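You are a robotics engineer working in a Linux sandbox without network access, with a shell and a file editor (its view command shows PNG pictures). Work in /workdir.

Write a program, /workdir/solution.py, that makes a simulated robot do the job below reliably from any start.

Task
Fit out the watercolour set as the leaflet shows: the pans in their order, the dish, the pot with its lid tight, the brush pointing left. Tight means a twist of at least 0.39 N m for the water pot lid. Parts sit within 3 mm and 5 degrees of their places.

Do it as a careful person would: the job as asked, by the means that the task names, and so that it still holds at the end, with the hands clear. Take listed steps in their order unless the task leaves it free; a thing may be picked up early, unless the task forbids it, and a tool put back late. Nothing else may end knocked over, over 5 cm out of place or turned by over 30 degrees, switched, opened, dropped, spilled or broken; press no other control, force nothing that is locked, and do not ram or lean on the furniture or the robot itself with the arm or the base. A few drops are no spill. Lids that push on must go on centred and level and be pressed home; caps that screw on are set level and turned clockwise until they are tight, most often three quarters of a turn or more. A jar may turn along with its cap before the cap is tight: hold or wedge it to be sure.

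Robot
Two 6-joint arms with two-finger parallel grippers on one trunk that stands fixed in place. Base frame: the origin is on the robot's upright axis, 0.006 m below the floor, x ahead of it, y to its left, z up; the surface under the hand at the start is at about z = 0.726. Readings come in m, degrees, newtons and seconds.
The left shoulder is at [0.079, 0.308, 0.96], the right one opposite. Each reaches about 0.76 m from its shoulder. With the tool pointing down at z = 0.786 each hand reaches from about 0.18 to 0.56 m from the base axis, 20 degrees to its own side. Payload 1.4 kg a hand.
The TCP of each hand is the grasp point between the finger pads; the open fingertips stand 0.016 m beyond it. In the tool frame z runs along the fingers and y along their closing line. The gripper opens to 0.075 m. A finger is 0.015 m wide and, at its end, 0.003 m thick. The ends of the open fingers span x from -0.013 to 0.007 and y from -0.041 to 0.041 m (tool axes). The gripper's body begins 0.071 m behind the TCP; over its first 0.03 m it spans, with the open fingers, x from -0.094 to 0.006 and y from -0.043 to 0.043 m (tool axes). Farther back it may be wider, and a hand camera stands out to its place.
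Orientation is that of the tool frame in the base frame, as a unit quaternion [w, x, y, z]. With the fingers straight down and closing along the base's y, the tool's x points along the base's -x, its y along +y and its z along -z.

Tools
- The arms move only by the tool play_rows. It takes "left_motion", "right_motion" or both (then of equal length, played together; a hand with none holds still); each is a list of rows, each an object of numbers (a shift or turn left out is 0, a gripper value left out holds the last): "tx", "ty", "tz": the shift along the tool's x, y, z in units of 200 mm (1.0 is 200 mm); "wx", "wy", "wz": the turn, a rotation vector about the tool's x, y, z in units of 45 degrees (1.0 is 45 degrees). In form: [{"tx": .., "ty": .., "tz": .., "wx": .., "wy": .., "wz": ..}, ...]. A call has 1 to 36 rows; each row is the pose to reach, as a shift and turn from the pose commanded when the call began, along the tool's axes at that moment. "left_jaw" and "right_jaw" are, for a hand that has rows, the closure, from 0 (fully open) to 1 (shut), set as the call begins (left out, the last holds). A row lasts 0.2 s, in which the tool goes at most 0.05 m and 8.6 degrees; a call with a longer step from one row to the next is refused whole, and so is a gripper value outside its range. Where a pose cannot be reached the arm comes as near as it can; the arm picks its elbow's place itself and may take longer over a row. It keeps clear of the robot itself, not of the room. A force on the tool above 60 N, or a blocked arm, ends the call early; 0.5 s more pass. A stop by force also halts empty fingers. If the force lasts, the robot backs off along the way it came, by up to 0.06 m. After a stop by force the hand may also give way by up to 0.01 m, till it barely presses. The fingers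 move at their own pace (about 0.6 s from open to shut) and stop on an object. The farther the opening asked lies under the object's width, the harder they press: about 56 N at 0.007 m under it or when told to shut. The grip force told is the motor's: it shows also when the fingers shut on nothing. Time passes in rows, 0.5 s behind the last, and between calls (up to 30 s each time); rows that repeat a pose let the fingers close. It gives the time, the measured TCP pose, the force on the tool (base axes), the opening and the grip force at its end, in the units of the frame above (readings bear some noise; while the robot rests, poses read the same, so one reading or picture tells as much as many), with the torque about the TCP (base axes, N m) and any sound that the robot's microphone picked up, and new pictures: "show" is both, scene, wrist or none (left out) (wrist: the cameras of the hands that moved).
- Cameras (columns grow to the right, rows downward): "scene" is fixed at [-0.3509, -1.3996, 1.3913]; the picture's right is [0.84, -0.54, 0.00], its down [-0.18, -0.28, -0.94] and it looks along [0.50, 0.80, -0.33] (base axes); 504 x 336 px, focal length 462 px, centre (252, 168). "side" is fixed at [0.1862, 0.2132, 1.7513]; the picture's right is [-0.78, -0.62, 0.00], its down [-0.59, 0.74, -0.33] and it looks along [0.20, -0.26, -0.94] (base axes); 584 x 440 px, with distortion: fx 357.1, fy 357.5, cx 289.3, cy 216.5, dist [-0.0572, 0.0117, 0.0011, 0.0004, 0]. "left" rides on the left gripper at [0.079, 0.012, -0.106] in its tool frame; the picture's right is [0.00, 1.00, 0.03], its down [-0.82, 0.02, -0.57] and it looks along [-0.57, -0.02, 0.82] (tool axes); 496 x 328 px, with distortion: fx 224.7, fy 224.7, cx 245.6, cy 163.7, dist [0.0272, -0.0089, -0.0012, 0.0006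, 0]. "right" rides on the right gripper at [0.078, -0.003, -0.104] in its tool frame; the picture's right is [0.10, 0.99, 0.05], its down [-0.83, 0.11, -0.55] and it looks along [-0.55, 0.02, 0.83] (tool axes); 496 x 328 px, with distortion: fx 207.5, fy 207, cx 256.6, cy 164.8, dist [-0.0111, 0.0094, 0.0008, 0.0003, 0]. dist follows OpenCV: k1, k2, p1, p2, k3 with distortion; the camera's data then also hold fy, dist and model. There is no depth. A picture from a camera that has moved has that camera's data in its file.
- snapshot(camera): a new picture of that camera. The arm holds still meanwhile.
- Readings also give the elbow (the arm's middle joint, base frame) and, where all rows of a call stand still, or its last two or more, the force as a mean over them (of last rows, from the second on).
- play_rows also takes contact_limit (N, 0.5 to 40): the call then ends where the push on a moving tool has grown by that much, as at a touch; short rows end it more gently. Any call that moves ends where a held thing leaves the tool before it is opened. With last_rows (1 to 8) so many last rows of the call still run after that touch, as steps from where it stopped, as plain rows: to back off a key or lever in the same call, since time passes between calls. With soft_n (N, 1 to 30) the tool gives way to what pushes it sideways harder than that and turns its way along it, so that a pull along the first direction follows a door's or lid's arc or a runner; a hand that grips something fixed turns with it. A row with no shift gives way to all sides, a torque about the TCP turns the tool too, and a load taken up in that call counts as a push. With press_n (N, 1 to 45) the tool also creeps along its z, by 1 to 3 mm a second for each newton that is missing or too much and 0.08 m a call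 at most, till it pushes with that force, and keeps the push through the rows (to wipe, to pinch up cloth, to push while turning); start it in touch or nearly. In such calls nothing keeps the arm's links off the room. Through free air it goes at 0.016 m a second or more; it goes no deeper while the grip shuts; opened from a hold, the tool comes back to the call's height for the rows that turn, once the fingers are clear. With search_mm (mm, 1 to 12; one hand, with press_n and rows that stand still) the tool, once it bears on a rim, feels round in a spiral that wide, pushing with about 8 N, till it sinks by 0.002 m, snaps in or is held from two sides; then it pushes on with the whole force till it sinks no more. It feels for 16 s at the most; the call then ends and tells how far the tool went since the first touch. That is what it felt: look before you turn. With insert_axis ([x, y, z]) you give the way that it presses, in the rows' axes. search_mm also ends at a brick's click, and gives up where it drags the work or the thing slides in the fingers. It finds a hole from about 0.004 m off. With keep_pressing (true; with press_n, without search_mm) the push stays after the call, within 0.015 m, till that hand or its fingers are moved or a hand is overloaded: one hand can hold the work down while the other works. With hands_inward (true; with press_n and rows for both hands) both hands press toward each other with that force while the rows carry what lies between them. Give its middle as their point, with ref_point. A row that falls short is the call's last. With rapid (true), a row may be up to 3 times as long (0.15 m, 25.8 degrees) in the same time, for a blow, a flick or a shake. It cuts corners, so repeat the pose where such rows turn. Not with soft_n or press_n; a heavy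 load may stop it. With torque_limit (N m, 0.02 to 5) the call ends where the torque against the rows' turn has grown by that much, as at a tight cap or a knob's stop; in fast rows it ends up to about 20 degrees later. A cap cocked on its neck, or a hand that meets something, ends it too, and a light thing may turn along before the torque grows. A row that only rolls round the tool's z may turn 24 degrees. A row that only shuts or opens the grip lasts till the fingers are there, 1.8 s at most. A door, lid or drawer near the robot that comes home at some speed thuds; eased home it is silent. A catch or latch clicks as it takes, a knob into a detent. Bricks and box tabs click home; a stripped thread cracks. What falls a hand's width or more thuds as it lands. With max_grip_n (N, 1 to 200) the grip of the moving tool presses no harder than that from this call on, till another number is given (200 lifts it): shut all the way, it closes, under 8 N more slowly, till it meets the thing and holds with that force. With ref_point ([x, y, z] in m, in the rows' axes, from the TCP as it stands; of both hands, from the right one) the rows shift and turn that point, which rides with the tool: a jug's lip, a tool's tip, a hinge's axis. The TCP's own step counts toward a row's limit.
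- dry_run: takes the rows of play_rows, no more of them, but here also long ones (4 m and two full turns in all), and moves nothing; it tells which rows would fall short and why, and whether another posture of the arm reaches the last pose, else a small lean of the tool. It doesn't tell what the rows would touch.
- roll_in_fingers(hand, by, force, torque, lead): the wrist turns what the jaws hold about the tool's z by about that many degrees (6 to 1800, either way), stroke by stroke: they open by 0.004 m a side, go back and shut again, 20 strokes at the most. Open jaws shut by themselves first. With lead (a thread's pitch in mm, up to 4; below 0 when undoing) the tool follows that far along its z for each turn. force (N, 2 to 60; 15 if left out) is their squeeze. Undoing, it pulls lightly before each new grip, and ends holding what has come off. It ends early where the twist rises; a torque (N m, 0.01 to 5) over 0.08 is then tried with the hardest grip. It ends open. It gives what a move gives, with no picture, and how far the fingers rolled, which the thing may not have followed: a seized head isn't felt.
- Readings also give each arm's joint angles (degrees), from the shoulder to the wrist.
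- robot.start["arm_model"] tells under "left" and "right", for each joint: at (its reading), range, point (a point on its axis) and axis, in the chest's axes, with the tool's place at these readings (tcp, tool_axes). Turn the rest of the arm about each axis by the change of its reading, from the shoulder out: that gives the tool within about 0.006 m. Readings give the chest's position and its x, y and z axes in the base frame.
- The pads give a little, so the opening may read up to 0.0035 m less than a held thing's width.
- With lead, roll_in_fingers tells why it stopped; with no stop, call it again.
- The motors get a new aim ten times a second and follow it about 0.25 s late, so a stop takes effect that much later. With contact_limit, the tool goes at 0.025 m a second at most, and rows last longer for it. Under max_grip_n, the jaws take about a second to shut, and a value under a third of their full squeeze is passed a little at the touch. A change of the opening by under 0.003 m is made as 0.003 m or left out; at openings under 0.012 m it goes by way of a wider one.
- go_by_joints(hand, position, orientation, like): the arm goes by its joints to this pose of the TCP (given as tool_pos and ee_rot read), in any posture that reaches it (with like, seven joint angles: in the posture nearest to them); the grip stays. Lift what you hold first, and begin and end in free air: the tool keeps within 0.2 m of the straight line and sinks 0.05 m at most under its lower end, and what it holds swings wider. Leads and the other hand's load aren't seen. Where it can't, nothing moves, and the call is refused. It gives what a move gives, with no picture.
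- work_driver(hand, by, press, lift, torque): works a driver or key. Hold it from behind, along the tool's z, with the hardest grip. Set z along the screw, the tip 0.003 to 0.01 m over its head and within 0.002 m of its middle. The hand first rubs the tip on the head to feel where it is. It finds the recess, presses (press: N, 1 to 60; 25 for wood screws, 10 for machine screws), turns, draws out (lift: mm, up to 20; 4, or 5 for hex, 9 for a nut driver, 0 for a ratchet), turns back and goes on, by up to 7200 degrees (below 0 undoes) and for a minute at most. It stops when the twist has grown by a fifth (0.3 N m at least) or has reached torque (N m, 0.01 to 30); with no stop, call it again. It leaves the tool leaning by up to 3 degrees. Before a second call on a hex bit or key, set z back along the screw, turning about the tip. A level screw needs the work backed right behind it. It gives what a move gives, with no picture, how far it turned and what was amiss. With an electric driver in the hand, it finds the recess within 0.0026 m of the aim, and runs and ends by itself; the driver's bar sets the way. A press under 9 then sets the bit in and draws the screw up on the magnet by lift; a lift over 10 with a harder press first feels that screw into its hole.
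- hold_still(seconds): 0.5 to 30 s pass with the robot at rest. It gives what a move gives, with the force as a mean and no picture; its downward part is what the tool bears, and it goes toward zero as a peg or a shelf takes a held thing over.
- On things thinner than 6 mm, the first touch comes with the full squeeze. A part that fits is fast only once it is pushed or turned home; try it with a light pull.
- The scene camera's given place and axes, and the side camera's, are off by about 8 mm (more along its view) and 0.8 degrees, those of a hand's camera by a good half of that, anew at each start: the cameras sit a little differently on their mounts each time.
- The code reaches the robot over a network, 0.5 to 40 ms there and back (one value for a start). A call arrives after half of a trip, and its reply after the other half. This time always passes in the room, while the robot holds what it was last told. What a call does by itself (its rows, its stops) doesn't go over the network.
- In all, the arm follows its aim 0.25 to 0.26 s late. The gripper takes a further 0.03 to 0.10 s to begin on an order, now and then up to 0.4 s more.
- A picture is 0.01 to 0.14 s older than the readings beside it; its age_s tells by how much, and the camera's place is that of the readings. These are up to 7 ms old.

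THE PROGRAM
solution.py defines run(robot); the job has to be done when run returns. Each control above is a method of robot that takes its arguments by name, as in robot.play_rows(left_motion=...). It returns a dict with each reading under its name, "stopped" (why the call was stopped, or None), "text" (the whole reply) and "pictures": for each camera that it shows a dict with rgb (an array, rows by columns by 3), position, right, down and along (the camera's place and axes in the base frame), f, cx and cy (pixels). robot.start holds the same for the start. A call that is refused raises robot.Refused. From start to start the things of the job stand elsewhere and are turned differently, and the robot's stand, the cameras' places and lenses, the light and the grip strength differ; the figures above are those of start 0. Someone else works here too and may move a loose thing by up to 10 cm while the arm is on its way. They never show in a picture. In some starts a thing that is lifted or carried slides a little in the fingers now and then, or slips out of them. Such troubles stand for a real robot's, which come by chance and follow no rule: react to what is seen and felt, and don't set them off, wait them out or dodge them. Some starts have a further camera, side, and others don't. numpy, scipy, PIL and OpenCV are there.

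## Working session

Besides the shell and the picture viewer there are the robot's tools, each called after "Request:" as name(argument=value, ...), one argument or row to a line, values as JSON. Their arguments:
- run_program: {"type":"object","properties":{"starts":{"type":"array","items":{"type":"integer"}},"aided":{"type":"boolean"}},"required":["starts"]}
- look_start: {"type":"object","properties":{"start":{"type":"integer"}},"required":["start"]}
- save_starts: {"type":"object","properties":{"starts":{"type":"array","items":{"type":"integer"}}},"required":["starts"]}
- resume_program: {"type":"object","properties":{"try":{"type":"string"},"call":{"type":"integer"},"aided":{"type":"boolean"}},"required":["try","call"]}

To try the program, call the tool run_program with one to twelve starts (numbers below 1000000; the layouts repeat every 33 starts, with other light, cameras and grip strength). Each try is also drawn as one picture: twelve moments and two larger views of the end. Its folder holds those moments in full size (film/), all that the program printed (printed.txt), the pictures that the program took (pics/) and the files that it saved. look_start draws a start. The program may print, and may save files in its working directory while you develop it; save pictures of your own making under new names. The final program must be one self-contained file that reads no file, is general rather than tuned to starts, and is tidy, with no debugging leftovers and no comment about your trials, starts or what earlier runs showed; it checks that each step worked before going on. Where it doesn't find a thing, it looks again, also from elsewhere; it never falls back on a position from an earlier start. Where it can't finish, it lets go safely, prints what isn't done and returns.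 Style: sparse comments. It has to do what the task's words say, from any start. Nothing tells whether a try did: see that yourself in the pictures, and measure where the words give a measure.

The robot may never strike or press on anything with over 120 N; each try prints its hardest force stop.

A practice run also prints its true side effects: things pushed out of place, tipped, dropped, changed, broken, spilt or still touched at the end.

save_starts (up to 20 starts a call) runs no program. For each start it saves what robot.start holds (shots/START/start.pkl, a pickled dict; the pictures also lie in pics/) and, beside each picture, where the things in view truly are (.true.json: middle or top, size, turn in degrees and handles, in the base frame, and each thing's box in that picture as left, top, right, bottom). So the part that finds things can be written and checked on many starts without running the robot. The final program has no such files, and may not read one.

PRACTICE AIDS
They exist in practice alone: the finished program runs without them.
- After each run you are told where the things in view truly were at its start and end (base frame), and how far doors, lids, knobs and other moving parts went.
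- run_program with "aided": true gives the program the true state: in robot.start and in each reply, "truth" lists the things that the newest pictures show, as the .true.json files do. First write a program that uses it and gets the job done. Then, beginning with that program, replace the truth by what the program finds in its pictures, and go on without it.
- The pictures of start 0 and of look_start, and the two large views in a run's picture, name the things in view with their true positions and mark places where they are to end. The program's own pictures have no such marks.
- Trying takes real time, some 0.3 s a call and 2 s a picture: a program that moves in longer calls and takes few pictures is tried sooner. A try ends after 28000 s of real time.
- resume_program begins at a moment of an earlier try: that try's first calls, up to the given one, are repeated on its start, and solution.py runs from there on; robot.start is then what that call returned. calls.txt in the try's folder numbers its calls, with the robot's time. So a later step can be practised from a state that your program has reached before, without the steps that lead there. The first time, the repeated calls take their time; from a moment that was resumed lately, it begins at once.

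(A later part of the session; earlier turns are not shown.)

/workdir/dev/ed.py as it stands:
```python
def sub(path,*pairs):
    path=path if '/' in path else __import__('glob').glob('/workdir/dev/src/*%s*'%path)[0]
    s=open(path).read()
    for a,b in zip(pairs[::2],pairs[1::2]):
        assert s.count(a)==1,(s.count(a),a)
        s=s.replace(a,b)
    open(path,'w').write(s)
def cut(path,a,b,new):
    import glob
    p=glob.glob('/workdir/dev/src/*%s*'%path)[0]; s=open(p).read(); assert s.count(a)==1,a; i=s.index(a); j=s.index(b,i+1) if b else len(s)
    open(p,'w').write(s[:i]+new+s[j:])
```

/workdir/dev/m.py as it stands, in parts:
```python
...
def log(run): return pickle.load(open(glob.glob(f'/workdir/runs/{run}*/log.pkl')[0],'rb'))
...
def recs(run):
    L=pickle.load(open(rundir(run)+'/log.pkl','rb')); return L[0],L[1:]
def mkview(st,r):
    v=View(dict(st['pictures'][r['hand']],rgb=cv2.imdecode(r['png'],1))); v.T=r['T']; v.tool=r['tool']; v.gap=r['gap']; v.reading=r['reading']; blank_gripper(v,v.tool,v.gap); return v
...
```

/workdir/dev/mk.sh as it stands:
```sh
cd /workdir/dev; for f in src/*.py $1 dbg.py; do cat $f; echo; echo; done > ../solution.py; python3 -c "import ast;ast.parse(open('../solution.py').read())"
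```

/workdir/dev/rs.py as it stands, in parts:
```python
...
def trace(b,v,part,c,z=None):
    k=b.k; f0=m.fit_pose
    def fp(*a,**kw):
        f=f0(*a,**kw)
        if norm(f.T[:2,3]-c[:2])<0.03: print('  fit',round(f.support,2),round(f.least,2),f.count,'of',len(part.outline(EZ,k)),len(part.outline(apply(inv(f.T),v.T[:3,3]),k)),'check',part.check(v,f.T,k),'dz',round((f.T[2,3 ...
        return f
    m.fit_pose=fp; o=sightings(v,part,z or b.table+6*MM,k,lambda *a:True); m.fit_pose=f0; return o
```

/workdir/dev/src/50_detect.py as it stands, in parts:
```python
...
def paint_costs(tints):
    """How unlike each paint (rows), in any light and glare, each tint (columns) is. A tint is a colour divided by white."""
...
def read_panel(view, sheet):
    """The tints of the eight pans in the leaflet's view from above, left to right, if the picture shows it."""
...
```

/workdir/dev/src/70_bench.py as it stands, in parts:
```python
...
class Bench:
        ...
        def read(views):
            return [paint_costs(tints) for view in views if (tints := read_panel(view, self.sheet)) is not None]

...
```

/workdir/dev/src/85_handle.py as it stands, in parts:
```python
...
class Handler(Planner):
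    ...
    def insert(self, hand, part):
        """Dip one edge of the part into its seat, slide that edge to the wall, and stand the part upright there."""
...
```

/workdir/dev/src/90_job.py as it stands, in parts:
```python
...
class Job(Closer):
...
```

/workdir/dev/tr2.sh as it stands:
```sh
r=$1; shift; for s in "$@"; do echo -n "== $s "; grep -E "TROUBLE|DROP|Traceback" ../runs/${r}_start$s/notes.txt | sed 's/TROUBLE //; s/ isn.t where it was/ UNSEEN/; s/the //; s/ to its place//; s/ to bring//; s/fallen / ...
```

```bash
cd /workdir/dev; grep -n "def paint_costs" -A16 src/50_detect.py; grep -n "paint_costs" src/*; grep -n "def read_leaflet" -A32 src/70_bench.py; grep -n "def .*leaflet\|def .*swatch" -A34 src/50_detect.py | head -80
```

```text
159:def paint_costs(tints):
160-    """How unlike each paint (rows), in any light and glare, each tint (columns) is. A tint is a colour divided by white."""
161-    def features(c):
162-        chroma = c - c.mean(1, keepdims=True)
163-        return np.hstack([chroma / (norm(chroma)[:, None] + 0.14), c])
164-
165-    def cost(light, glare):
166-        looks = 1.2 * np.sqrt(1 - np.exp(-light * radiance - glare))
167-        return 2 * norm(features(looks)[:, None] - seen) ** 2 + 0.2 * np.log(light) ** 2 + 0.3 * glare
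168-
169-    radiance, seen = -np.log(1 - (np.array(list(PAINTS.values())) / 1.2) ** 2), features(np.array(tints))
170-    return np.min([cost(light, glare) for light in (0.5, 1, 2) for glare in (0, 0.04, 0.1, 0.2, 0.35, 0.6, 0.9)], 0)
171-
172-
173-def tint_of(view, T, k):
174-    paint = np.median(colours_at(view, T, rectangle((0, 0, 0), 6, 13, ANY, 3) * k), 0)
175-    return paint / view.hand.white
src/50_detect.py:159:def paint_costs(tints):
src/65_parts.py:91:        return paint_costs(self.tints).mean(1) if self.tints else np.zeros(len(PAINTS))
src/70_bench.py:192:            return [paint_costs(tints) for view in views if (tints := read_panel(view, self.sheet)) is not None]
src/70_bench.py:250:                unlike = (kin is self.pans) * paint_costs([tint])[i, 0]
189:    def read_leaflet(self, views):
190-        """Give each pan the pocket in which the leaflet shows its colour."""
191-        def read(views):
192-            return [paint_costs(tints) for view in views if (tints := read_panel(view, self.sheet)) is not None]
193-
194-        readings, aims = read(views), [apply(self.sheet, (x, 0.06, 0)) for x in (0.28, 0.2, 0.1, 0, -0.1)]
195-        for distance, hand in itertools.product((0.27, 0.36), self.hands[::-1]):
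196-            if len(readings) < 2:
197-                readings += read(self.tour(hand, [hand.aimed(p, distance, 0, 30) for p in aims]))
198-        if not readings:
199-            raise Trouble("the leaflet couldn't be read")
200-        note('leaflet', len(readings), linear_sum_assignment(sum(readings))[1])
201-        for pan, pocket in zip(self.pans, linear_sum_assignment(sum(readings))[1]):
202-            pan.rim = pocket_middle(pocket)
203-
204-    def groups(self, views, samples, anywhere):
205-        """Sightings of parts like these, gathered by place: (weight, pose, tint), the best supported first."""
206-        def possible(view, p):
207-            return ((anywhere or self.on_holder(p) < 0.01) and norm(p[:2] - self.board[:2, 3]) < 0.62
208-                    and clearance(np.linspace(p, view.T[:3, 3], 20), leaflet) > -0.01)
209-
210-        seen, leaflet = [], self.boxes()[3:4]
211-        levels = [self.table + 6 * MM] + [self.holder[2, 3] - 3 * MM] * anywhere
212-        for n, (view, part) in enumerate(itertools.product(views, samples)):
213-            if part not in view.found:
214-                view.found[part] = [fit for z in levels for fit in sightings(view, part, z, self.k, possible)]
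215-                if n % 20 == 19:
216-                    view.hand.play([view.hand.command])
217-            for fit in view.found[part]:
218-                p, behind = (view.on_plane(view.project(fit.T[:3, 3]), self.level(part, fit.T[:3, 3]) - z) for z in (0, 0.012))
219-                if possible(view, p) and abs(fit.T[2, 3] - p[2]) < 0.02:
220-                    weight = (fit.support * fit.least) ** 2 * min(1.5, (0.3 / norm(p - view.T[:3, 3])) ** 2)
221-                    seen.append((weight, pose(rot(EZ * heading(fit.T)), p), tint_of(view, fit.T, self.k), view.hand, behind))
```

```bash
cd /workdir/dev; grep -n "^def \|^class " m.py | cut -c1-150; grep -n "def read_panel" -A24 src/*.py | cut -d- -f3- | cut -c1-170; ls /tmp/t3*.py; grep -l read_panel /tmp/*.py *.py | head
```

```text
2:def load(s): return pickle.load(open(f'/workdir/shots/{s}/start.pkl','rb'))
3:def save(n,im): cv2.imwrite(f'/workdir/dev/{n}.png',im[...,::-1] if im.ndim==3 else im)
4:def grid(ims,c):
13:def truth(s):
19:def src(*names):
22:def log(run): return pickle.load(open(glob.glob(f'/workdir/runs/{run}*/log.pkl')[0],'rb'))
23:def u8(a): return np.clip(a,0,255).astype(np.uint8)
24:def readT(r,h): return pose(from_quaternion(r[h+'_ee_rot']),r[h+'_tool_pos'])
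25:def zoom(im,c,half,k,marks=(),gain=1.0):
33:def label(im,t):
35:def gridlines(im,xs,ys,step=0.01):
43:def calviews(run):
57:def scale_of(s): return truth(s)['watercolour work board']['size'][0]/0.675
58:def rundir(run): return sorted(glob.glob(f'/workdir/runs/*{run}'))[-1]
59:def recs(run):
61:def mkview(st,r):
63:def note(*a): pass
64:def aligned_truth(s,H,k):
70:def replay(s):
77:def calibrated(s):
81:def bench(s):
86:def partviews(run):
96:def followed(run,pat='.'):
116:def drawfit(v,b,p,half=(70,55),z=2.2,T=None):
120:def drawok(v,b,p,half=(66,52),z=3,T=None):
126:def followed(run,pat='.'):
src/50_detect.py:197:def read_panel(view, sheet):
    """The tints of the eight pans in the leaflet's view from above, left to right, if the picture shows it."""
    xs, ys = np.arange(-0.3, 0.42, 2.5 * MM), np.arange(-0.03, 0.3, 2.5 * MM)
    for k in (0.36 * MM, 0.33 * MM, 0.39 * MM):
        frame = scaled(rectangle((0, 0, 0), HOLDER_X, HOLDER_Y, DARKER, 9, 0, 6), k)
        for T in spots(view, frame, sheet, xs, ys, np.array([-4, 0, 4]) * DEG, 0.55, 4):
            fit = fit_pose(view, lambda eye: frame, T, np.r_[[20 * MM] * 3, [8 * DEG] * 3], reaches=(5, 3, 2, 1.5))
            pans = np.array([pocket_middle(i) for i in range(8)])
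            uv = view.project(apply(fit.T, np.vstack([pans, [(*DISH_SEAT, 0), (*POT_SEAT, 0), (0, 0, 0)]]) * k))
            light = view.sample(uv).mean(1)
            if fit.count > 0.8 * len(frame) and view.sees(uv).all() and light[8] > 1.6 * max(light[9:]):
                return np.mean([colours_at(view, fit.T, (pans + y * EY) * k) for y in (-8, 0, 8)], 0) / light[8]
    return None
/tmp/t3.py
/tmp/t30.py
/tmp/t31.py
/tmp/t32.py
/tmp/t33.py
/tmp/t34.py
/tmp/t35.py
/tmp/t36.py
/tmp/e1.py
/tmp/fin.py
```

```bash
cd /workdir/dev; sed -n 19,21p m.py | cut -c1-220; sed -n 43,85p m.py | cut -c1-240; head -20 /tmp/e1.py | cut -c1-200
```

```text
def src(*names):
    return '\n\n'.join(open(f).read() for f in sorted(glob.glob('/workdir/dev/src/*.py')) if not names or any(n in f for n in names))
for _f in sorted(glob.glob('/workdir/dev/src/*.py')): exec(compile(open(_f).read(),_f,'exec'))
def calviews(run):
    L=log(run); out=[]
    for h in('left','right'):
        rs=[r for r in L[1:] if r['hand']==h]
        op=[r for r in rs if r[h+'_finger_gap']>0.074]
        pic=dict(op[0]['pictures'][h]); pic['rgb']=u8(np.mean([r['pictures'][h]['rgb'] for r in op if r['tag']!='holder'],0))
        v=View(pic); v.T=inv(readT(op[0],h))@v.T; g=op[0][h+'_finger_gap']
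        mv=np.array(list(itertools.product(*[np.arange(-10,11)*MM]*3)))
        T=shift(mv[sweep(v,finger_shape(g),np.eye(4),mv).argmax()])
        f=fit_pose(v,lambda e:finger_shape(g),T,U*[4,4,4,.3,.3,.3]); M=inv(f.T)@v.T
        for r in rs:
            u=View(r['pictures'][h]); u.tool=readT(r,h); u.T=u.tool@M; u.M=M; u.r=r; u.hand=h; u.tag=r['tag']; u.gap=r[h+'_finger_gap']
            blank_gripper(u,u.tool,u.gap); out.append(u)
    return L[0],out
def scale_of(s): return truth(s)['watercolour work board']['size'][0]/0.675
def rundir(run): return sorted(glob.glob(f'/workdir/runs/*{run}'))[-1]
def recs(run):
    L=pickle.load(open(rundir(run)+'/log.pkl','rb')); return L[0],L[1:]
def mkview(st,r):
    v=View(dict(st['pictures'][r['hand']],rgb=cv2.imdecode(r['png'],1))); v.T=r['T']; v.tool=r['tool']; v.gap=r['gap']; v.reading=r['reading']; blank_gripper(v,v.tool,v.gap); return v
def note(*a): pass
def aligned_truth(s,H,k):
    TT=truth(s%33); t=TT['walnut paint holder']
    A=pose(rot(EZ*heading(H)),H[:3,3])@inv(pose(rot(EZ*t['yaw']*DEG),np.array(t['centre'])+EZ*3.7*k)); out={}
    for n,t in TT.items():
        if 'size' in t: out[n]=(A@pose(rot(EZ*t['yaw']*DEG),np.array(t['centre'])+EZ*t['size'][2]/2*('brush' not in n)),t['tilt'])
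    return out
def replay(s):
    st,L=recs('010_start%d'%s); H,k=L[0]['H'],L[0]['k']
    class R: start=st
    hands={n:Hand(R,n) for n in('left','right')}; V=[]
    for r in L:
        v=mkview(st,r); h=v.hand=hands[r['hand']]; h.mount=r['mount']; v.eye=None; v.grazing=[]; V.append(v)
    return list(hands.values()),V,H,k
def calibrated(s):
    hands,V,H,k=replay(s); H,B,k,E=pickle.load(open('/workdir/dev/calib.pkl','rb'))[s]
    for h,e in zip(hands,E): h.errors=e
    return hands,[v.hand.locate(v) for v in V],H,B,k
def bench(s):
    hands,V,H,B,k=calibrated(s); b=Job(hands[0].robot); b.hands,b.holder,b.board,b.k=hands,H,B,k
    for v in V: v.found={}
    for h in hands: h.white=np.median([v.white for v in V[:12] if v.hand is h])
    return b,V
import sys; sys.path.insert(0,'/workdir/dev')
from ed import *
sub('85_','''            return (self.holder @ part.seat(k, above) @ edge @ pose(rot(tilt * share), way * push * MM) @ inv(edge) @ S
                    @ inv(hand.carried[part]))''','''            return (self.holder @ shift(-drift) @ part.seat(k, above) @ edge @ pose(rot(tilt * share), way * push * MM)
                    @ inv(edge) @ S @ inv(hand.carried[part]))''')
sub('85_','''        S = inv(self.target(part)) @ tool @ hand.carried[part]
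''','''        S, drift, ends = inv(self.target(part)) @ tool @ hand.carried[part], np.zeros(3), []
''')
sub('85_','''        ends = []
''','')
sub('85_','''        def attempt(entry, hover, *path):''','''        def stir(entry):
            """Move a round part that sticks in the mouth of its seat about, under a light push."""
            before = place()[2]
            for aside in ring((0, 0, 0), 3 * MM, ANY, 6)[:, :3]:
                if place()[2] > before - 1.8 * MM:
                    hand.creep(shift(aside) @ goal(entry, max(before - 4 * MM, -sunk - 0.7 * MM)))

        def attempt(entry, hover, *path):''')
sub('85_','''                # The holder may have tipped or slid under the first push.
                done = sink(entry) or norm(place()[:2]) < 3.5 * MM and sink(entry)
```

```bash
cd /workdir/dev; grep -n "sheet" src/70_bench.py | cut -c1-200 | head -5; cat > /tmp/t40.py <<'E'
import sys; sys.path.insert(0,'/workdir/dev')
exec(open('/workdir/dev/m.py').read())
from multiprocessing import Pool
def one(run):
    st,L=recs(run)
    f=next(r['follow'][0] for r in L if 'follow' in r); k=next(r['k'] for r in L if 'k' in r)
    class R: start=st
    b=Job(R); b.holder,b.board,b.k=f['holder'],f['board'],k
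    out=[]; C=[]
    for r in L[:16]:
        v=mkview(st,r); t=read_panel(v,b.sheet)
        if t is not None:
            c=paint_costs(t); C.append(c); out.append(''.join(map(str,linear_sum_assignment(c)[1])))
    if not C: return run,'none'
    c=sum(C)/len(C); best=np.trace(c); m=9
    for i in range(8):
        d=c.copy(); d[i,i]=99; a,bb=linear_sum_assignment(d); m=min(m,d[a,bb].sum()-best)
    return run,out,round(m,2)
runs=[os.path.basename(d) for d in sorted(glob.glob('/workdir/runs/03[0-3]_*')) if os.path.exists(d+'/log.pkl')]
with Pool(4) as p:
    for o in p.imap(one,runs): print(o)
E
sed -i '1a import os' /tmp/t40.py; nproc; time python3 /tmp/t40.py 2>&1 | tail -30 | cut -c1-160
```

```text
33:    def sheet(self):
62:                 slab(self.holder, HOLDER_X, HOLDER_Y, 20), slab(self.sheet @ shift(0.07, 0.1, 0.01), 260, 190, 50),
192:            return [paint_costs(tints) for view in views if (tints := read_panel(view, self.sheet)) is not None]
194:        readings, aims = read(views), [apply(self.sheet, (x, 0.06, 0)) for x in (0.28, 0.2, 0.1, 0, -0.1)]
2
('031_start68', ['01234567', '13042576', '01234567'], np.float64(0.29))
('031_start74', ['01234567', '01234567', '01234567', '01234567', '01234567', '01234567'], np.float64(0.4))
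('031_start76', ['01234567', '01234567', '01234567', '01234567', '01234567', '01234567', '01234567', '01234567', '01234567'], np.float64(0.5))
('031_start80', ['01234567', '01234567', '01234567', '01234567'], np.float64(0.49))
('031_start81', ['01234567', '01234567', '01234567'], np.float64(0.52))
('031_start83', ['01234567', '01234567', '01234567'], np.float64(0.46))
('032_start109', ['01234567', '01234567', '01234567', '01234567', '01234567'], np.float64(0.44))
('032_start114', ['01234567', '01234567', '01234567', '01234567', '01234567'], np.float64(0.46))
('032_start116', ['01234567', '01234567', '01234567'], np.float64(0.49))
('032_start70', ['01234567', '01234567', '01234567', '01234567'], np.float64(0.49))
('032_start84', ['01234567', '01234567', '01234567', '01234567', '01234567'], np.float64(0.44))
('032_start85', ['01234567', '01234567', '01234567', '01234567', '01234567', '01234567', '01234567', '01234567'], np.float64(0.5))
('033_start66', ['01234567', '01234576'], np.float64(0.37))
('033_start67', ['01234567', '01234567', '01234567'], np.float64(0.43))
('033_start69', ['01234567', '01234567', '01234567', '01234567', '01234567', '01234567'], np.float64(0.51))
('033_start72', ['01234567', '01234567', '01234567', '01234567', '01234567', '01234567', '01345627'], np.float64(0.38))
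('033_start75', ['01234567', '01234567', '01234567', '01234567', '01234567', '01234567'], np.float64(0.55))
('033_start78', ['01234567', '01234567', '01234567', '01234567'], np.float64(0.46))
('033_start82', ['01234567', '01234567', '01234567', '01234567', '01234567', '01234567'], np.float64(0.51))
real	0m16.771s
user	0m29.603s
sys	0m2.109s
```

```bash
cd /workdir/dev; cp -r src /tmp/src_bak10; cat > /tmp/e40.py <<'E'
import sys; sys.path.insert(0,'/workdir/dev')
from ed import *
sub('70_','''        readings, aims = read(views),''','''        def order(cost):
            return tuple(linear_sum_assignment(cost)[1])

        readings, aims = read(views),''',
'''            if len(readings) < 2:
''','''            if sum(order(reading) == order(sum(readings)) for reading in readings) < 2:
''',
'''zip(self.pans, linear_sum_assignment(sum(readings))[1]):''','''zip(self.pans, order(sum(readings))):''')
E
python3 /tmp/e40.py; sed -n 189,206p src/70_bench.py; sh mk.sh exp10.py
```

```text
    def read_leaflet(self, views):
        """Give each pan the pocket in which the leaflet shows its colour."""
        def read(views):
            return [paint_costs(tints) for view in views if (tints := read_panel(view, self.sheet)) is not None]

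        def order(cost):
            return tuple(linear_sum_assignment(cost)[1])

        readings, aims = read(views), [apply(self.sheet, (x, 0.06, 0)) for x in (0.28, 0.2, 0.1, 0, -0.1)]
        for distance, hand in itertools.product((0.27, 0.36), self.hands[::-1]):
            if sum(order(reading) == order(sum(readings)) for reading in readings) < 2:
                readings += read(self.tour(hand, [hand.aimed(p, distance, 0, 30) for p in aims]))
        if not readings:
            raise Trouble("the leaflet couldn't be read")
        note('leaflet', len(readings), linear_sum_assignment(sum(readings))[1])
        for pan, pocket in zip(self.pans, order(sum(readings))):
            pan.rim = pocket_middle(pocket)
```

Request:
run_program(
  starts=[73,77,79,104,108],
  aided=true,
)

```text
start 73: the program ran to its end; ended at 1582 s after 1252 calls; force stops 0; side effects: none; picture: runs/034_start73/film.png
truly, at the start (base frame, m): walnut paint holder middle [0.39, -0.005, 0.755], turned 160.0 degrees; yellow paint pan middle [0.54, 0.324, 0.745], turned 64.0 degrees; orange paint pan middle [0.399, 0.204, 0.745], turned -93.0 degrees; red paint pan middle [0.516, 0.246, 0.745], turned -81.0 degrees; purple paint pan middle [0.51, 0.16, 0.745], turned 77.0 degrees; blue paint pan middle [0.452, 0.145, 0.745], turned 157.0 degrees; green paint pan middle [0.599, 0.237, 0.745], turned 120.0 degrees; brown paint pan middle [0.589, 0.174, 0.745], turned -168.0 degrees; black paint pan middle [0.453, 0.283, 0.745], turned 34.0 degrees; mixing dish middle [0.465, -0.231, 0.746], turned -127.0 degrees; water pot middle [0.47, -0.319, 0.762], turned -146.0 degrees; red paint brush middle [0.664, -0.238, 0.753], turned -83.0 degrees; water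 pot lid middle [0.595, -0.255, 0.744], turned 150.0 degrees; watercolour work board middle [0.532, -0.021, 0.74], turned -83.0 degrees
truly, at the end (base frame, m): walnut paint holder middle [0.388, -0.004, 0.755], turned 159.0 degrees; yellow paint pan middle [0.475, -0.093, 0.764], turned -21.0 degrees; orange paint pan middle [0.445, -0.081, 0.762], turned -21.0 degrees; red paint pan middle [0.415, -0.069, 0.761], turned -21.0 degrees; purple paint pan middle [0.384, -0.058, 0.759], turned -21.0 degrees; blue paint pan middle [0.354, -0.046, 0.758], turned 159.0 degrees; green paint pan middle [0.324, -0.035, 0.756], turned 159.0 degrees; brown paint pan middle [0.293, -0.023, 0.755], turned 159.0 degrees; black paint pan middle [0.263, -0.012, 0.753], turned -21.0 degrees; mixing dish middle [0.445, -0.007, 0.764], turned 167.0 degrees; water pot middle [0.343, 0.032, 0.767], turned -169.0 degrees; red paint brush middle [0.393, 0.068, 0.773], turned 159.0 degrees; water pot lid middle [0.342, 0.031, 0.789], turned -97.0 degrees
The set is fitted out.

start 77: the program ran to its end; ended at 1538 s after 1256 calls; force stops 0; side effects: none; picture: runs/034_start77/film.png
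truly, at the start (base frame, m): walnut paint holder middle [0.524, 0.096, 0.74], turned -97.0 degrees; yellow paint pan middle [0.486, 0.362, 0.729], turned -56.0 degrees; orange paint pan middle [0.622, 0.272, 0.729], turned -48.0 degrees; red paint pan middle [0.471, 0.407, 0.729], turned 136.0 degrees; purple paint pan middle [0.372, 0.258, 0.721], turned -148.0 degrees; blue paint pan middle [0.614, 0.386, 0.729], turned 159.0 degrees; green paint pan middle [0.519, 0.326, 0.729], turned -75.0 degrees; brown paint pan middle [0.41, 0.358, 0.729], turned 171.0 degrees; black paint pan middle [0.558, 0.432, 0.729], turned -22.0 degrees; mixing dish middle [0.441, -0.075, 0.731], turned -33.0 degrees; water pot middle [0.426, -0.187, 0.746], turned 63.0 degrees; red paint brush middle [0.642, -0.105, 0.738], turned 91.0 degrees; water pot lid middle [0.561, -0.155, 0.729], turned -146.0 degrees; watercolour work board middle [0.538, 0.119, 0.725], turned -89.0 degrees
truly, at the end (base frame, m): walnut paint holder middle [0.54, 0.114, 0.74], turned -95.0 degrees; yellow paint pan middle [0.6, 0.22, 0.745], turned -95.0 degrees; orange paint pan middle [0.597, 0.188, 0.745], turned -95.0 degrees; red paint pan middle [0.594, 0.157, 0.745], turned 85.0 degrees; purple paint pan middle [0.592, 0.125, 0.745], turned -95.0 degrees; blue paint pan middle [0.588, 0.094, 0.745], turned 85.0 degrees; green paint pan middle [0.586, 0.062, 0.745], turned -95.0 degrees; brown paint pan middle [0.583, 0.031, 0.745], turned 85.0 degrees; black paint pan middle [0.58, -0.001, 0.745], turned -95.0 degrees; mixing dish middle [0.528, 0.168, 0.746], turned -24.0 degrees; water pot middle [0.519, 0.064, 0.754], turned 51.0 degrees; red paint brush middle [0.471, 0.101, 0.757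], turned -95.0 degrees; water pot lid middle [0.519, 0.064, 0.775], turned 88.0 degrees; small blue t-shirt middle [0.622, -0.35, 0.748], its own corners (two of the hem, then the upper outer ends) [[0.554, -0.35, 0.715], [0.61, -0.349, 0.715], [0.653, -0.443, 0.715], [0.562, -0.269, 0.719]], the middle of its top edge [0.714, -0.354, 0.715], 21% lying open
The set is fitted out.

start 79: the program ran to its end; ended at 1330 s after 1032 calls; force stops 0; side effects: none; picture: runs/034_start79/film.png
truly, at the start (base frame, m): walnut paint holder middle [0.375, -0.161, 0.756], turned -12.0 degrees; yellow paint pan middle [0.613, 0.039, 0.746], turned 40.0 degrees; orange paint pan middle [0.404, 0.28, 0.737], turned -8.0 degrees; red paint pan middle [0.57, 0.185, 0.746], turned 75.0 degrees; purple paint pan middle [0.514, 0.038, 0.746], turned -105.0 degrees; blue paint pan middle [0.603, 0.129, 0.746], turned 24.0 degrees; green paint pan middle [0.481, 0.169, 0.746], turned 123.0 degrees; brown paint pan middle [0.387, 0.176, 0.737], turned -19.0 degrees; black paint pan middle [0.412, 0.037, 0.746], turned 179.0 degrees; mixing dish middle [0.35, -0.349, 0.748], turned -101.0 degrees; water pot middle [0.198, -0.402, 0.754], turned 81.0 degrees; red paint brush middle [0.571, -0.38, 0.754], turned 83.0 degrees; water pot lid middle [0.481, -0.37, 0.745], turned -93.0 degrees; watercolour work board middle [0.499, -0.138, 0.742], turned -97.0 degrees
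truly, at the end (base frame, m): walnut paint holder middle [0.378, -0.161, 0.756], turned -13.0 degrees; yellow paint pan middle [0.279, -0.086, 0.761], turned -13.0 degrees; orange paint pan middle [0.31, -0.093, 0.761], turned -13.0 degrees; red paint pan middle [0.341, -0.101, 0.761], turned 167.0 degrees; purple paint pan middle [0.373, -0.108, 0.761], turned -13.0 degrees; blue paint pan middle [0.405, -0.115, 0.761], turned -13.0 degrees; green paint pan middle [0.437, -0.122, 0.762], turned 167.0 degrees; brown paint pan middle [0.468, -0.13, 0.762], turned 167.0 degrees; black paint pan middle [0.499, -0.136, 0.762], turned 167.0 degrees; mixing dish middle [0.322, -0.167, 0.763], turned -116.0 degrees; water pot middle [0.427, -0.191, 0.771], turned 136.0 degrees; red paint brush middle [0.381, -0.234, 0.774], turned -12.0 degrees; water pot lid middle [0.427, -0.191, 0.792], turned -85.0 degrees; small blue t-shirt middle [0.513, -0.614, 0.764], its own corners (two of the hem, then the upper outer ends) [[0.446, -0.605, 0.731], [0.502, -0.611, 0.731], [0.53, -0.711, 0.731], [0.466, -0.525, 0.735]], the middle of its top edge [0.604, -0.631, 0.731], 21% lying open; watercolour work board middle [0.499, -0.138, 0.742], turned -97.0 degrees
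The set is fitted out.

start 104: the program ran to its end; ended at 2674 s after 2019 calls; force stops 0; side effects: paints yellow was dropped, not set down; picture: runs/034_start104/film.png
truly, at the start (base frame, m): walnut paint holder middle [0.466, 0.124, 0.744], turned -82.0 degrees; yellow paint pan middle [0.552, 0.53, 0.726], turned -13.0 degrees; orange paint pan middle [0.188, 0.36, 0.726], turned -161.0 degrees; red paint pan middle [0.541, 0.347, 0.734], turned -142.0 degrees; purple paint pan middle [0.304, 0.268, 0.726], turned -140.0 degrees; blue paint pan middle [0.456, 0.394, 0.734], turned 125.0 degrees; green paint pan middle [0.474, 0.313, 0.734], turned -20.0 degrees; brown paint pan middle [0.321, 0.406, 0.726], turned -169.0 degrees; black paint pan middle [0.537, 0.427, 0.734], turned -120.0 degrees; mixing dish middle [0.407, -0.073, 0.736], turned 120.0 degrees; water pot middle [0.441, -0.16, 0.751], turned -3.0 degrees; red paint brush middle [0.621, -0.05, 0.742], turned 97.0 degrees; water pot lid middle [0.534, -0.103, 0.733], turned 109.0 degrees; watercolour work board middle [0.497, 0.156, 0.73], turned -83.0 degrees; small blue t-shirt middle [0.63, -0.301, 0.753], its own corners (two of the hem, then the upper outer ends) [[0.562, -0.309, 0.72], [0.618, -0.302, 0.72], [0.671, -0.391, 0.72], [0.562, -0.227, 0.724]], the middle of its top edge [0.722, -0.295, 0.72], 21% lying open; watercolour leaflet middle [0.737, 0.172, 0.85], turned -83.0 degrees
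truly, at the end (base frame, m): walnut paint holder middle [0.443, 0.126, 0.744], turned -89.0 degrees; yellow paint pan middle [0.424, 0.072, 0.749], turned 114.0 degrees; orange paint pan middle [0.49, 0.204, 0.749], turned -89.0 degrees; red paint pan middle [0.491, 0.174, 0.749], turned 92.0 degrees; purple paint pan middle [0.492, 0.143, 0.749], turned 92.0 degrees; blue paint pan middle [0.493, 0.112, 0.749], turned 91.0 degrees; green paint pan middle [0.493, 0.081, 0.749], turned -88.0 degrees; brown paint pan middle [0.494, 0.05, 0.749], turned 91.0 degrees; black paint pan middle [0.495, 0.019, 0.749], turned 92.0 degrees; mixing dish middle [0.426, 0.176, 0.751], turned 78.0 degrees; water pot middle [0.277, -0.052, 0.742], turned 121.0 degrees; red paint brush middle [0.377, 0.105, 0.761], turned -88.0 degrees; water pot lid middle [0.534, -0.104, 0.733], turned 109.0 degrees; watercolour work board middle [0.497, 0.155, 0.73], turned -83.0 degrees; small blue t-shirt middle [0.63, -0.301, 0.753], its own corners (two of the hem, then the upper outer ends) [[0.562, -0.309, 0.72], [0.618, -0.302, 0.72], [0.671, -0.391, 0.72], [0.562, -0.227, 0.724]], the middle of its top edge [0.722, -0.295, 0.72], 21% lying open
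Not done: yellow pan, pot, lid

start 108: the program ran to its end; ended at 1943 s after 1293 calls; force stops 0; side effects: none; picture: runs/034_start108/film.png
truly, at the start (base frame, m): walnut paint holder middle [0.51, -0.08, 0.754], turned 71.0 degrees; yellow paint pan middle [0.621, 0.319, 0.735], turned -138.0 degrees; orange paint pan middle [0.502, 0.348, 0.735], turned -12.0 degrees; red paint pan middle [0.599, 0.189, 0.744], turned -31.0 degrees; purple paint pan middle [0.389, 0.171, 0.735], turned -109.0 degrees; blue paint pan middle [0.574, 0.139, 0.744], turned -110.0 degrees; green paint pan middle [0.664, 0.211, 0.744], turned 82.0 degrees; brown paint pan middle [0.328, 0.226, 0.735], turned 88.0 degrees; black paint pan middle [0.65, 0.133, 0.744], turned -94.0 degrees; mixing dish middle [0.4, -0.227, 0.746], turned 115.0 degrees; water pot middle [0.389, -0.397, 0.749], turned -8.0 degrees; red paint brush middle [0.589, -0.285, 0.752], turned 77.0 degrees; water pot lid middle [0.468, -0.298, 0.743], turned -77.0 degrees; watercolour work board middle [0.543, -0.042, 0.74], turned -103.0 degrees
truly, at the end (base frame, m): walnut paint holder middle [0.51, -0.078, 0.754], turned 71.0 degrees; yellow paint pan middle [0.426, -0.166, 0.759], turned -109.0 degrees; orange paint pan middle [0.436, -0.136, 0.759], turned 71.0 degrees; red paint pan middle [0.447, -0.106, 0.759], turned -109.0 degrees; purple paint pan middle [0.458, -0.076, 0.759], turned -109.0 degrees; blue paint pan middle [0.468, -0.046, 0.759], turned -109.0 degrees; green paint pan middle [0.479, -0.017, 0.759], turned 71.0 degrees; brown paint pan middle [0.489, 0.014, 0.759], turned 71.0 degrees; black paint pan middle [0.5, 0.044, 0.759], turned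 -109.0 degrees; mixing dish middle [0.509, -0.133, 0.761], turned -175.0 degrees; water pot middle [0.544, -0.034, 0.769], turned 59.0 degrees; red paint brush middle [0.581, -0.082, 0.771], turned 71.0 degrees; water pot lid middle [0.544, -0.034, 0.79], turned 77.0 degrees; small blue t-shirt middle [0.508, -0.517, 0.763], its own corners (two of the hem, then the upper outer ends) [[0.442, -0.5, 0.73], [0.497, -0.513, 0.729], [0.516, -0.614, 0.729], [0.471, -0.423, 0.734]], the middle of its top edge [0.597, -0.543, 0.73], 21% lying open
The set is fitted out.
```

```bash
cd /workdir/dev; sh tr2.sh 034 73 77 79 104 108 | cut -c1-200 | head -70
```

```text
== 73 #115 green doesn't go in;

== 77 #61 red UNSEEN;

== 79 
== 104 #64 yellow doesn't go in;#79 there is no room to put yellow down;#80 there is no room to put yellow down;#82 there is no room to put yellow down;#83 there is no room to put yellow down;#85 ther

== 108 
```

View /workdir/runs/034_start104/film.png

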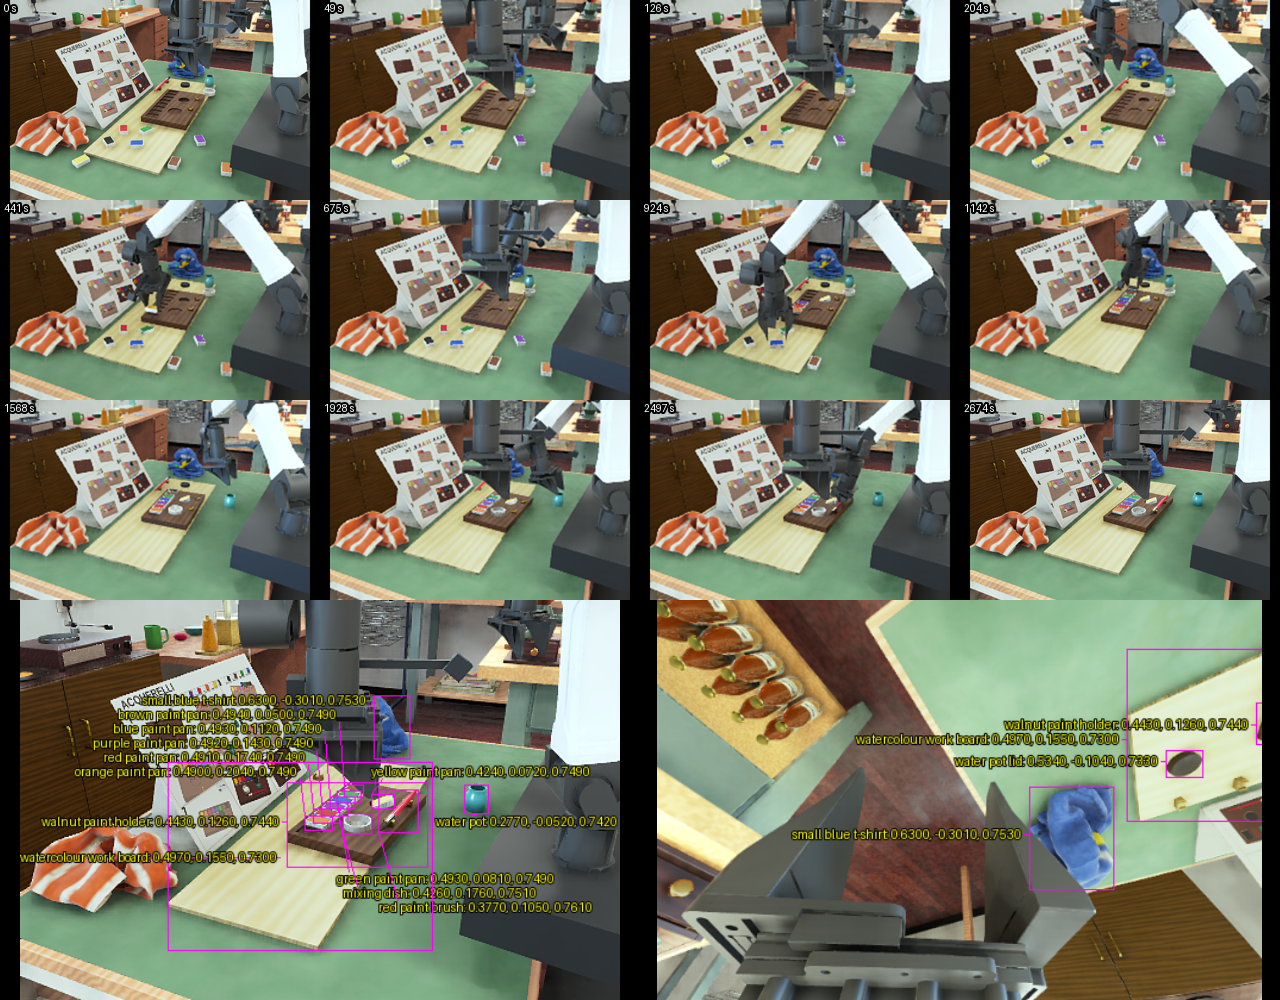

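```bash
cd /workdir/dev; cat n.sh | cut -c1-200; sh n.sh 034_start104 10 96 'xxxx' 170 | head -130
```

```text
# n.sh RUN from to [grep -v pattern] [width]
awk -v a=$2 -v b=$3 '{n=substr($1,2)+0} n>=a&&n<=b' /workdir/runs/$1/notes.txt | grep -v " miss " | grep -v "${4:-xxxx}" | sed 's/np.float64//; s/array//g; s/\(\.[0-9][0-9]\)[0-9]*/\1/g; s/[()]//g' | 
#39 leaflet 17 [0 1 2 3 4 5 6 7]
#39 assign yellow pan 0.40 0.85, [540.13, 534.17, 730.61], [1. , 1. , 0.64]
#39 assign orange pan 0.06 9.41, [176.91, 360.45, 730.61], [1. , 0.63, 0.26]
#39 assign red pan 0.06 19.87, [529.9 , 351.39, 739.18], [0.99, 0.37, 0.36]
#39 assign purple pan 0.09 24.62, [293.88, 270.26, 730.61], [0.75, 0.38, 0.87]
#39 assign blue pan 0.08 18.01, [444.27, 398.24, 739.18], [0.37, 0.52, 0.95]
#39 assign green pan 0.07 24.74, [463.59, 316.5 , 739.18], [0.42, 0.85, 0.45]
#39 assign brown pan 0.12 21.85, [309.74, 408.14, 730.61], [0.8 , 0.5 , 0.33]
#39 assign black pan 0.12 9.72, [525.43, 431.29, 739.18], [0.32, 0.29, 0.28]
#39 assign dish 0.17 2.35, [400.99, -70.53, 742.83], [0.97, 1.01, 0.92]
#39 assign pot 0.08 6.23, [ 435.76, -157.06, 772.84], [0.19, 0.38, 0.37]
#39 assign lid 0.08 6.23, [528.3 , -98.31, 738.13], [0.38, 0.37, 0.31]
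#39 assign brush 0.04 11.37, [613.75, -42.98, 740.05], [0.9 , 0.69, 0.49]
#43 assign yellow pan 0.10 11.44, [536.99, 536.8 , 730.61], [1. , 1. , 0.55]
#43 assign orange pan 0.06 9.41, [176.91, 360.45, 730.61], [1. , 0.63, 0.26]
#43 assign red pan 0.05 26.09, [529.56, 352.95, 739.18], [1. , 0.35, 0.34]
#43 assign purple pan 0.09 24.62, [293.88, 270.26, 730.61], [0.75, 0.38, 0.87]
#43 assign blue pan 0.07 20.41, [443.9 , 399.3 , 739.18], [0.37, 0.52, 0.95]
#43 assign green pan 0.07 26.27, [463.52, 316.79, 739.18], [0.42, 0.85, 0.45]
#43 assign brown pan 0.12 21.85, [309.74, 408.14, 730.61], [0.8 , 0.5 , 0.33]
#43 assign black pan 0.12 18.17, [524.49, 433.48, 739.18], [0.31, 0.29, 0.26]
#43 assign dish 0.17 2.35, [400.99, -70.53, 742.83], [0.97, 1.01, 0.92]
#43 assign pot 0.08 6.23, [ 435.76, -157.06, 772.84], [0.19, 0.38, 0.37]
#43 assign lid 0.08 6.23, [528.3 , -98.31, 738.13], [0.38, 0.37, 0.31]
#43 assign brush 0.04 11.37, [613.75, -42.98, 740.05], [0.9 , 0.69, 0.49]
#43 plan yellow pan 0.39 0.10 0.28 0.03 left pitch 20 width 41.3 False
#44 yellow pan 0.89 0.76 106 [ 2.18 -2.89 -0.93 -0. -0. -0.1 ] loose 0 2.41e-06
#45 yellow pan 1 0.99 119 [ 0.05 0.17 -1.65 0. 0. 0.09] loose 0.01 0.99
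#45 reach 16.3 [ 0.32 -0.83 -1.91 -0.47 -0.02 0.01]
#46 yellow pan 1 0.99 117 [ 0.42 0.28 0.63 -0. -0. 0.08] loose 0.01 0.46
#46 reach 0 [ 0.06 -0.19 0.87 -0.12 -0.15 -0.08]
#46 gap 40.3 41.3
#47 yellow pan 0.98 0.94 99 [-1.26 0.4 1.51 -0. -0. 0.73] loose 0.02 1.14
#47 entry [ 1 -1 0] 9.54 [ 0.64 0.82 -0. 0. ]
#48 yellow pan 0.93 0.84 92 [-0.5 1.72 1.78 0.1 0.27 -1.31] loose 0.00 1.83
#48 holder 0.81 0.77 294 [-0.88 0.45 0.27 0.02 0.18 -0.06]
#49 yellow pan 0.90 0.81 87 [-0.8 2.95 3.17 -0.02 -0.05 0.24] loose 0 3.42e-06
#49 holder 0.79 0.73 287 [-0.22 -0.42 -0.53 -0.17 0.12 0.1 ]
#49 AT [-0.81 1.77 10.19 7.16 10.99 -0.28] F [-2.9, -0.6, 1.3]
#49 TRY yellow pan [ 1 -1 0] off [ 0.9 -0.18 1.18]
#49 stage [-2.26 1.66 1.4 ] -1.48
#49 stage [-0.17 0.59 2.67] -1.91
#49 stage [ 0.93 -0.41 4.46] -1.92
#49 stage [ 1.6 -0.81 5.28] -2.3
#49 stage [ 1.69 -0.42 6.28] -0.48
#49 sink 0.23 0.72
#50 yellow pan 0.77 0.58 67 [ 0.39 -1.63 -1.52 -0. 0. 0.44] loose 0.08 13.2
#50 holder 0.84 0.81 297 [-1.48 -2.95 -0.61 -0.25 0.16 -0.32]
#50 AT [-1.97 2.16 1.94 0.71 0.1 0.27] F [-5.4, 0.1, 10.7]
#50 sink 1.94 2.22
#51 yellow pan 0.80 0.67 83 [ 0.37 -1.48 -1.45 -0. 0. 0.6 ] loose 0.01 1.72
#51 holder 0.84 0.80 295 [-0.13 -1.43 0.23 0.08 0.01 -0.06]
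#51 AT [-1.66 2.35 1.84 0.76 0.02 0.01] F [-4.0, 3.3, 11.0]
#51 DONE False
#52 yellow pan 0.80 0.67 83 [ 0.32 -1.11 -1.22 0.01 0. 0.58] loose 0.03 2.91
#52 holder 0.81 0.77 293 [-0.75 -4.35 1.66 -0.51 0.17 -0.32]
#53 yellow pan 0.91 0.85 92 [-0.05 -0.24 0.01 -0.07 0.07 -0.46] loose 0 3.62e-06
#53 holder 0.80 0.76 300 [-0.46 1.73 -1.36 0.22 -0.06 0.16]
#53 AT [-0.15 -1.32 8.89 -6.93 10.71 -0.11] F [1.1, -0.4, 1.3]
#54 yellow pan 0.87 0.79 87 [-0.06 -0.13 0.12 -0.06 0.06 -0.39] loose 0.07 2.45
#54 holder 0.80 0.75 295 [0.5 0.81 0.07 0.02 0.11 0.19]
#54 AT [-0.6 -2.59 8.34 -6.84 10.68 -0.13] F [1.3, -0.2, 0.9]
#55 yellow pan 0.91 0.85 91 [-0.05 -0.03 0.24 -0.06 0.07 -0.4 ] loose 0.08 2.22
#55 holder 0.79 0.75 294 [-0.3 0.57 -0.2 0.05 0.12 -0. ]
#55 AT [-0.98 -0.77 8.82 -6.74 10.94 0.03] F [-7.3, 1.5, 0.8]
#56 yellow pan 0.88 0.80 88 [-0.05 0.04 0.35 -0.08 0.08 -0.47] loose 0.09 2.59
#56 holder 0.81 0.77 299 [ 0.61 -0.08 -0.19 0.02 -0.16 0.01]
#56 AT [-1.43 -1.52 9.02 -7.05 11.11 -0.02] F [-0.8, -0.5, 1.5]
#56 TRY yellow pan [1 1 0] off [0.65 0.72 0.01]
#56 stage [-2.22 -1.99 0.54] -2.39
#56 stage [ 0.49 -1.59 1.64] -3.01
#56 stage [0.07 0.04 4.4 ] -1.93
#56 stage [1.29 0.27 4.71] -2.97
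#56 stage [1.66 0.21 5.77] -1.28
#56 sink -0.29 -0.23
#57 yellow pan 0.75 0.53 64 [ 0.04 -1.16 -0.7 -0.01 0. -0.3 ] loose 0.11 7.85
#57 holder 0.82 0.78 292 [ 0.14 -0.99 0.34 -0.22 0. -0.12]
#57 AT [-1.6 -0.11 -0.13 -0.36 0.74 0.36] F [3.4, -0.9, 7.7]
#57 sink -0.12 -0.25
#58 yellow pan 0.75 0.53 64 [ 0.03 -1. -0.63 -0. 0. -0.16] loose 0.12 7.83
#58 holder 0.82 0.79 294 [-0.13 -1.34 -0.15 -0.07 -0.05 -0.09]
#58 AT [-1.58 0.68 0.01 -0.28 0.73 0.14] F [-8.0, 0.8, 4.1]
#58 DONE False
#59 yellow pan 0.79 0.66 82 [ 0.01 -0.47 -0.31 0. 0. 0.04] loose 0 4.18e-06
#59 holder 0.83 0.78 298 [ 0.94 1.04 0.02 0.11 -0.2 0.05]
#60 yellow pan 0.79 0.66 82 [ 0.04 -0.49 -0.28 -0.02 0.03 0.26] loose 0.05 2.73
#60 holder 0.86 0.84 305 [ 0.03 0.88 -0.94 -0.11 0.19 0.13]
#60 AT [ 2.84 2.02 8.12 3.99 -6.31 -0.27] F [-5.4, -1.4, 1.4]
#60 TRY yellow pan [-1 -1 0] off [ 0.14 -0.75 1.13]
#60 stage [3.11 3.02 1.97] -2.66
#60 stage [0.66 2.28 3.96] -2.35
#60 stage [-2.81 -0.66 4.44] -3.12
#60 stage [-3.41 -1.89 5.35] -1.38
#60 sink -0.56 -0.25
#61 yellow pan 0.76 0.55 65 [ 0.02 -0.73 -0.45 -0. 0. 0.04] loose 0.09 13.6
#61 holder 0.85 0.81 300 [-2.51 -0.5 -1.73 0.28 0.16 0.48]
#61 AT [-1.19 2.78 1.04 0.48 -0.77 -0.51] F [-6.1, 0.8, 8.8]
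#61 sink 1.04 1.48
#62 yellow pan 0.76 0.56 67 [ 0.02 -0.8 -0.42 0. -0. -0.21] loose 0.04 12.7
#62 holder 0.84 0.80 295 [-0.11 -0. 0.86 -0.06 -0.05 -0.09]
#62 AT [-0.97 2.93 0.73 0.97 -0.13 -0.02] F [3.5, 0.2, 6.1]
#62 DONE False
#63 yellow pan 0.79 0.66 80 [-0.03 -0.12 0.04 0. 0. -0.03] loose 0.02 8.54
#63 holder 0.84 0.80 302 [-1.8 0.08 -0.38 0.07 0.26 0.46]
#64 yellow pan 0.96 0.89 97 [ 0.19 0.52 0.57 0. -0. 0.42] loose 0.02 1.14
#64 TROUBLE the yellow pan doesn't go in
#69 fallen yellow pan 3.95 6.8, [269.18, -49.35, 724. ], 88.68
#69 plan fallen yellow pan 0.60 0.22 0.38 0.38 right pitch 36 width 41.3 False
#70 fallen yellow pan 1 0.99 80 [ 0.69 -0.83 1.03 -0. 0. 0.9 ] loose 0.07 0.00
#71 fallen yellow pan 1 0.99 80 [ 0.62 0.49 1.27 -0. -0. -0.15] loose 0.05 0.00
#71 reach 21.8 [ 0.74 1.54 2.51 0.23 -0.31 -0.22]
#72 fallen yellow pan 1 0.99 80 [-0.1 -0.01 0.66 -0. 0. 0.05] loose 0.00 0.00
#72 reach 0 [ 0.02 0.68 -0.57 0.14 0.03 0.06]
#72 gap 40.3 41.3
#73 fallen yellow pan 0.98 0.92 61 [ 0.02 -0.09 0.55 -0. -0. 0.08] loose 0.02 0.00
#74 fallen yellow pan 0.58 0.54 37 [-0.45 0.46 1.3 -0. 0.02 0.97] loose 0 3.19e-06
#74 fallen yellow pan 0.86 0.64 63 [-4.14 7.07 0.08 0. 0. 0.25] loose 0 2.96e-06
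#74 plan fallen yellow pan 0.60 0.18 0.41 0.41 right pitch 40 width 41.3 False
#75 fallen yellow pan 1 0.99 80 [ 3.92 -8.39 0.08 -0. -0. -0.06] loose 0 1.91e-06
#75 plan fallen yellow pan 0.48 0.07 0.40 0.40 right pitch 40 width 41.3 False
#76 fallen yellow pan 1 0.99 80 [ 1.42 0.49 0.09 -0. -0. 0.14] loose 0 1.91e-06
#77 fallen yellow pan 1 0.99 80 [-0.82 -0.08 0.06 -0. -0. -0.34] loose 0 8.54e-07
#77 reach 28.5 [-0.84 -0.46 -0.11 -0.02 0.18 -0.34]
#78 fallen yellow pan 0.91 0.88 73 [ 0.38 0.55 0.34 -0. -0. 0.34] loose 0.01 0.00
#78 reach 0 [-0.14 1.01 1.19 -0.17 -0.12 0.2 ]
#78 gap 40.3 41.3
#79 fallen yellow pan 0.64 0.62 40 [ 0.23 -0.18 -0.04 -0. -0. 0.06] loose 0.30 10
#79 TROUBLE there is no room to put the yellow pan down
#80 TROUBLE there is no room to put the yellow pan down
#82 yellow pan 0.39 0.38 44 [ 5.45 6.28 -0.02 -3.32 -3.73 -5.9 ] loose 0 0
```

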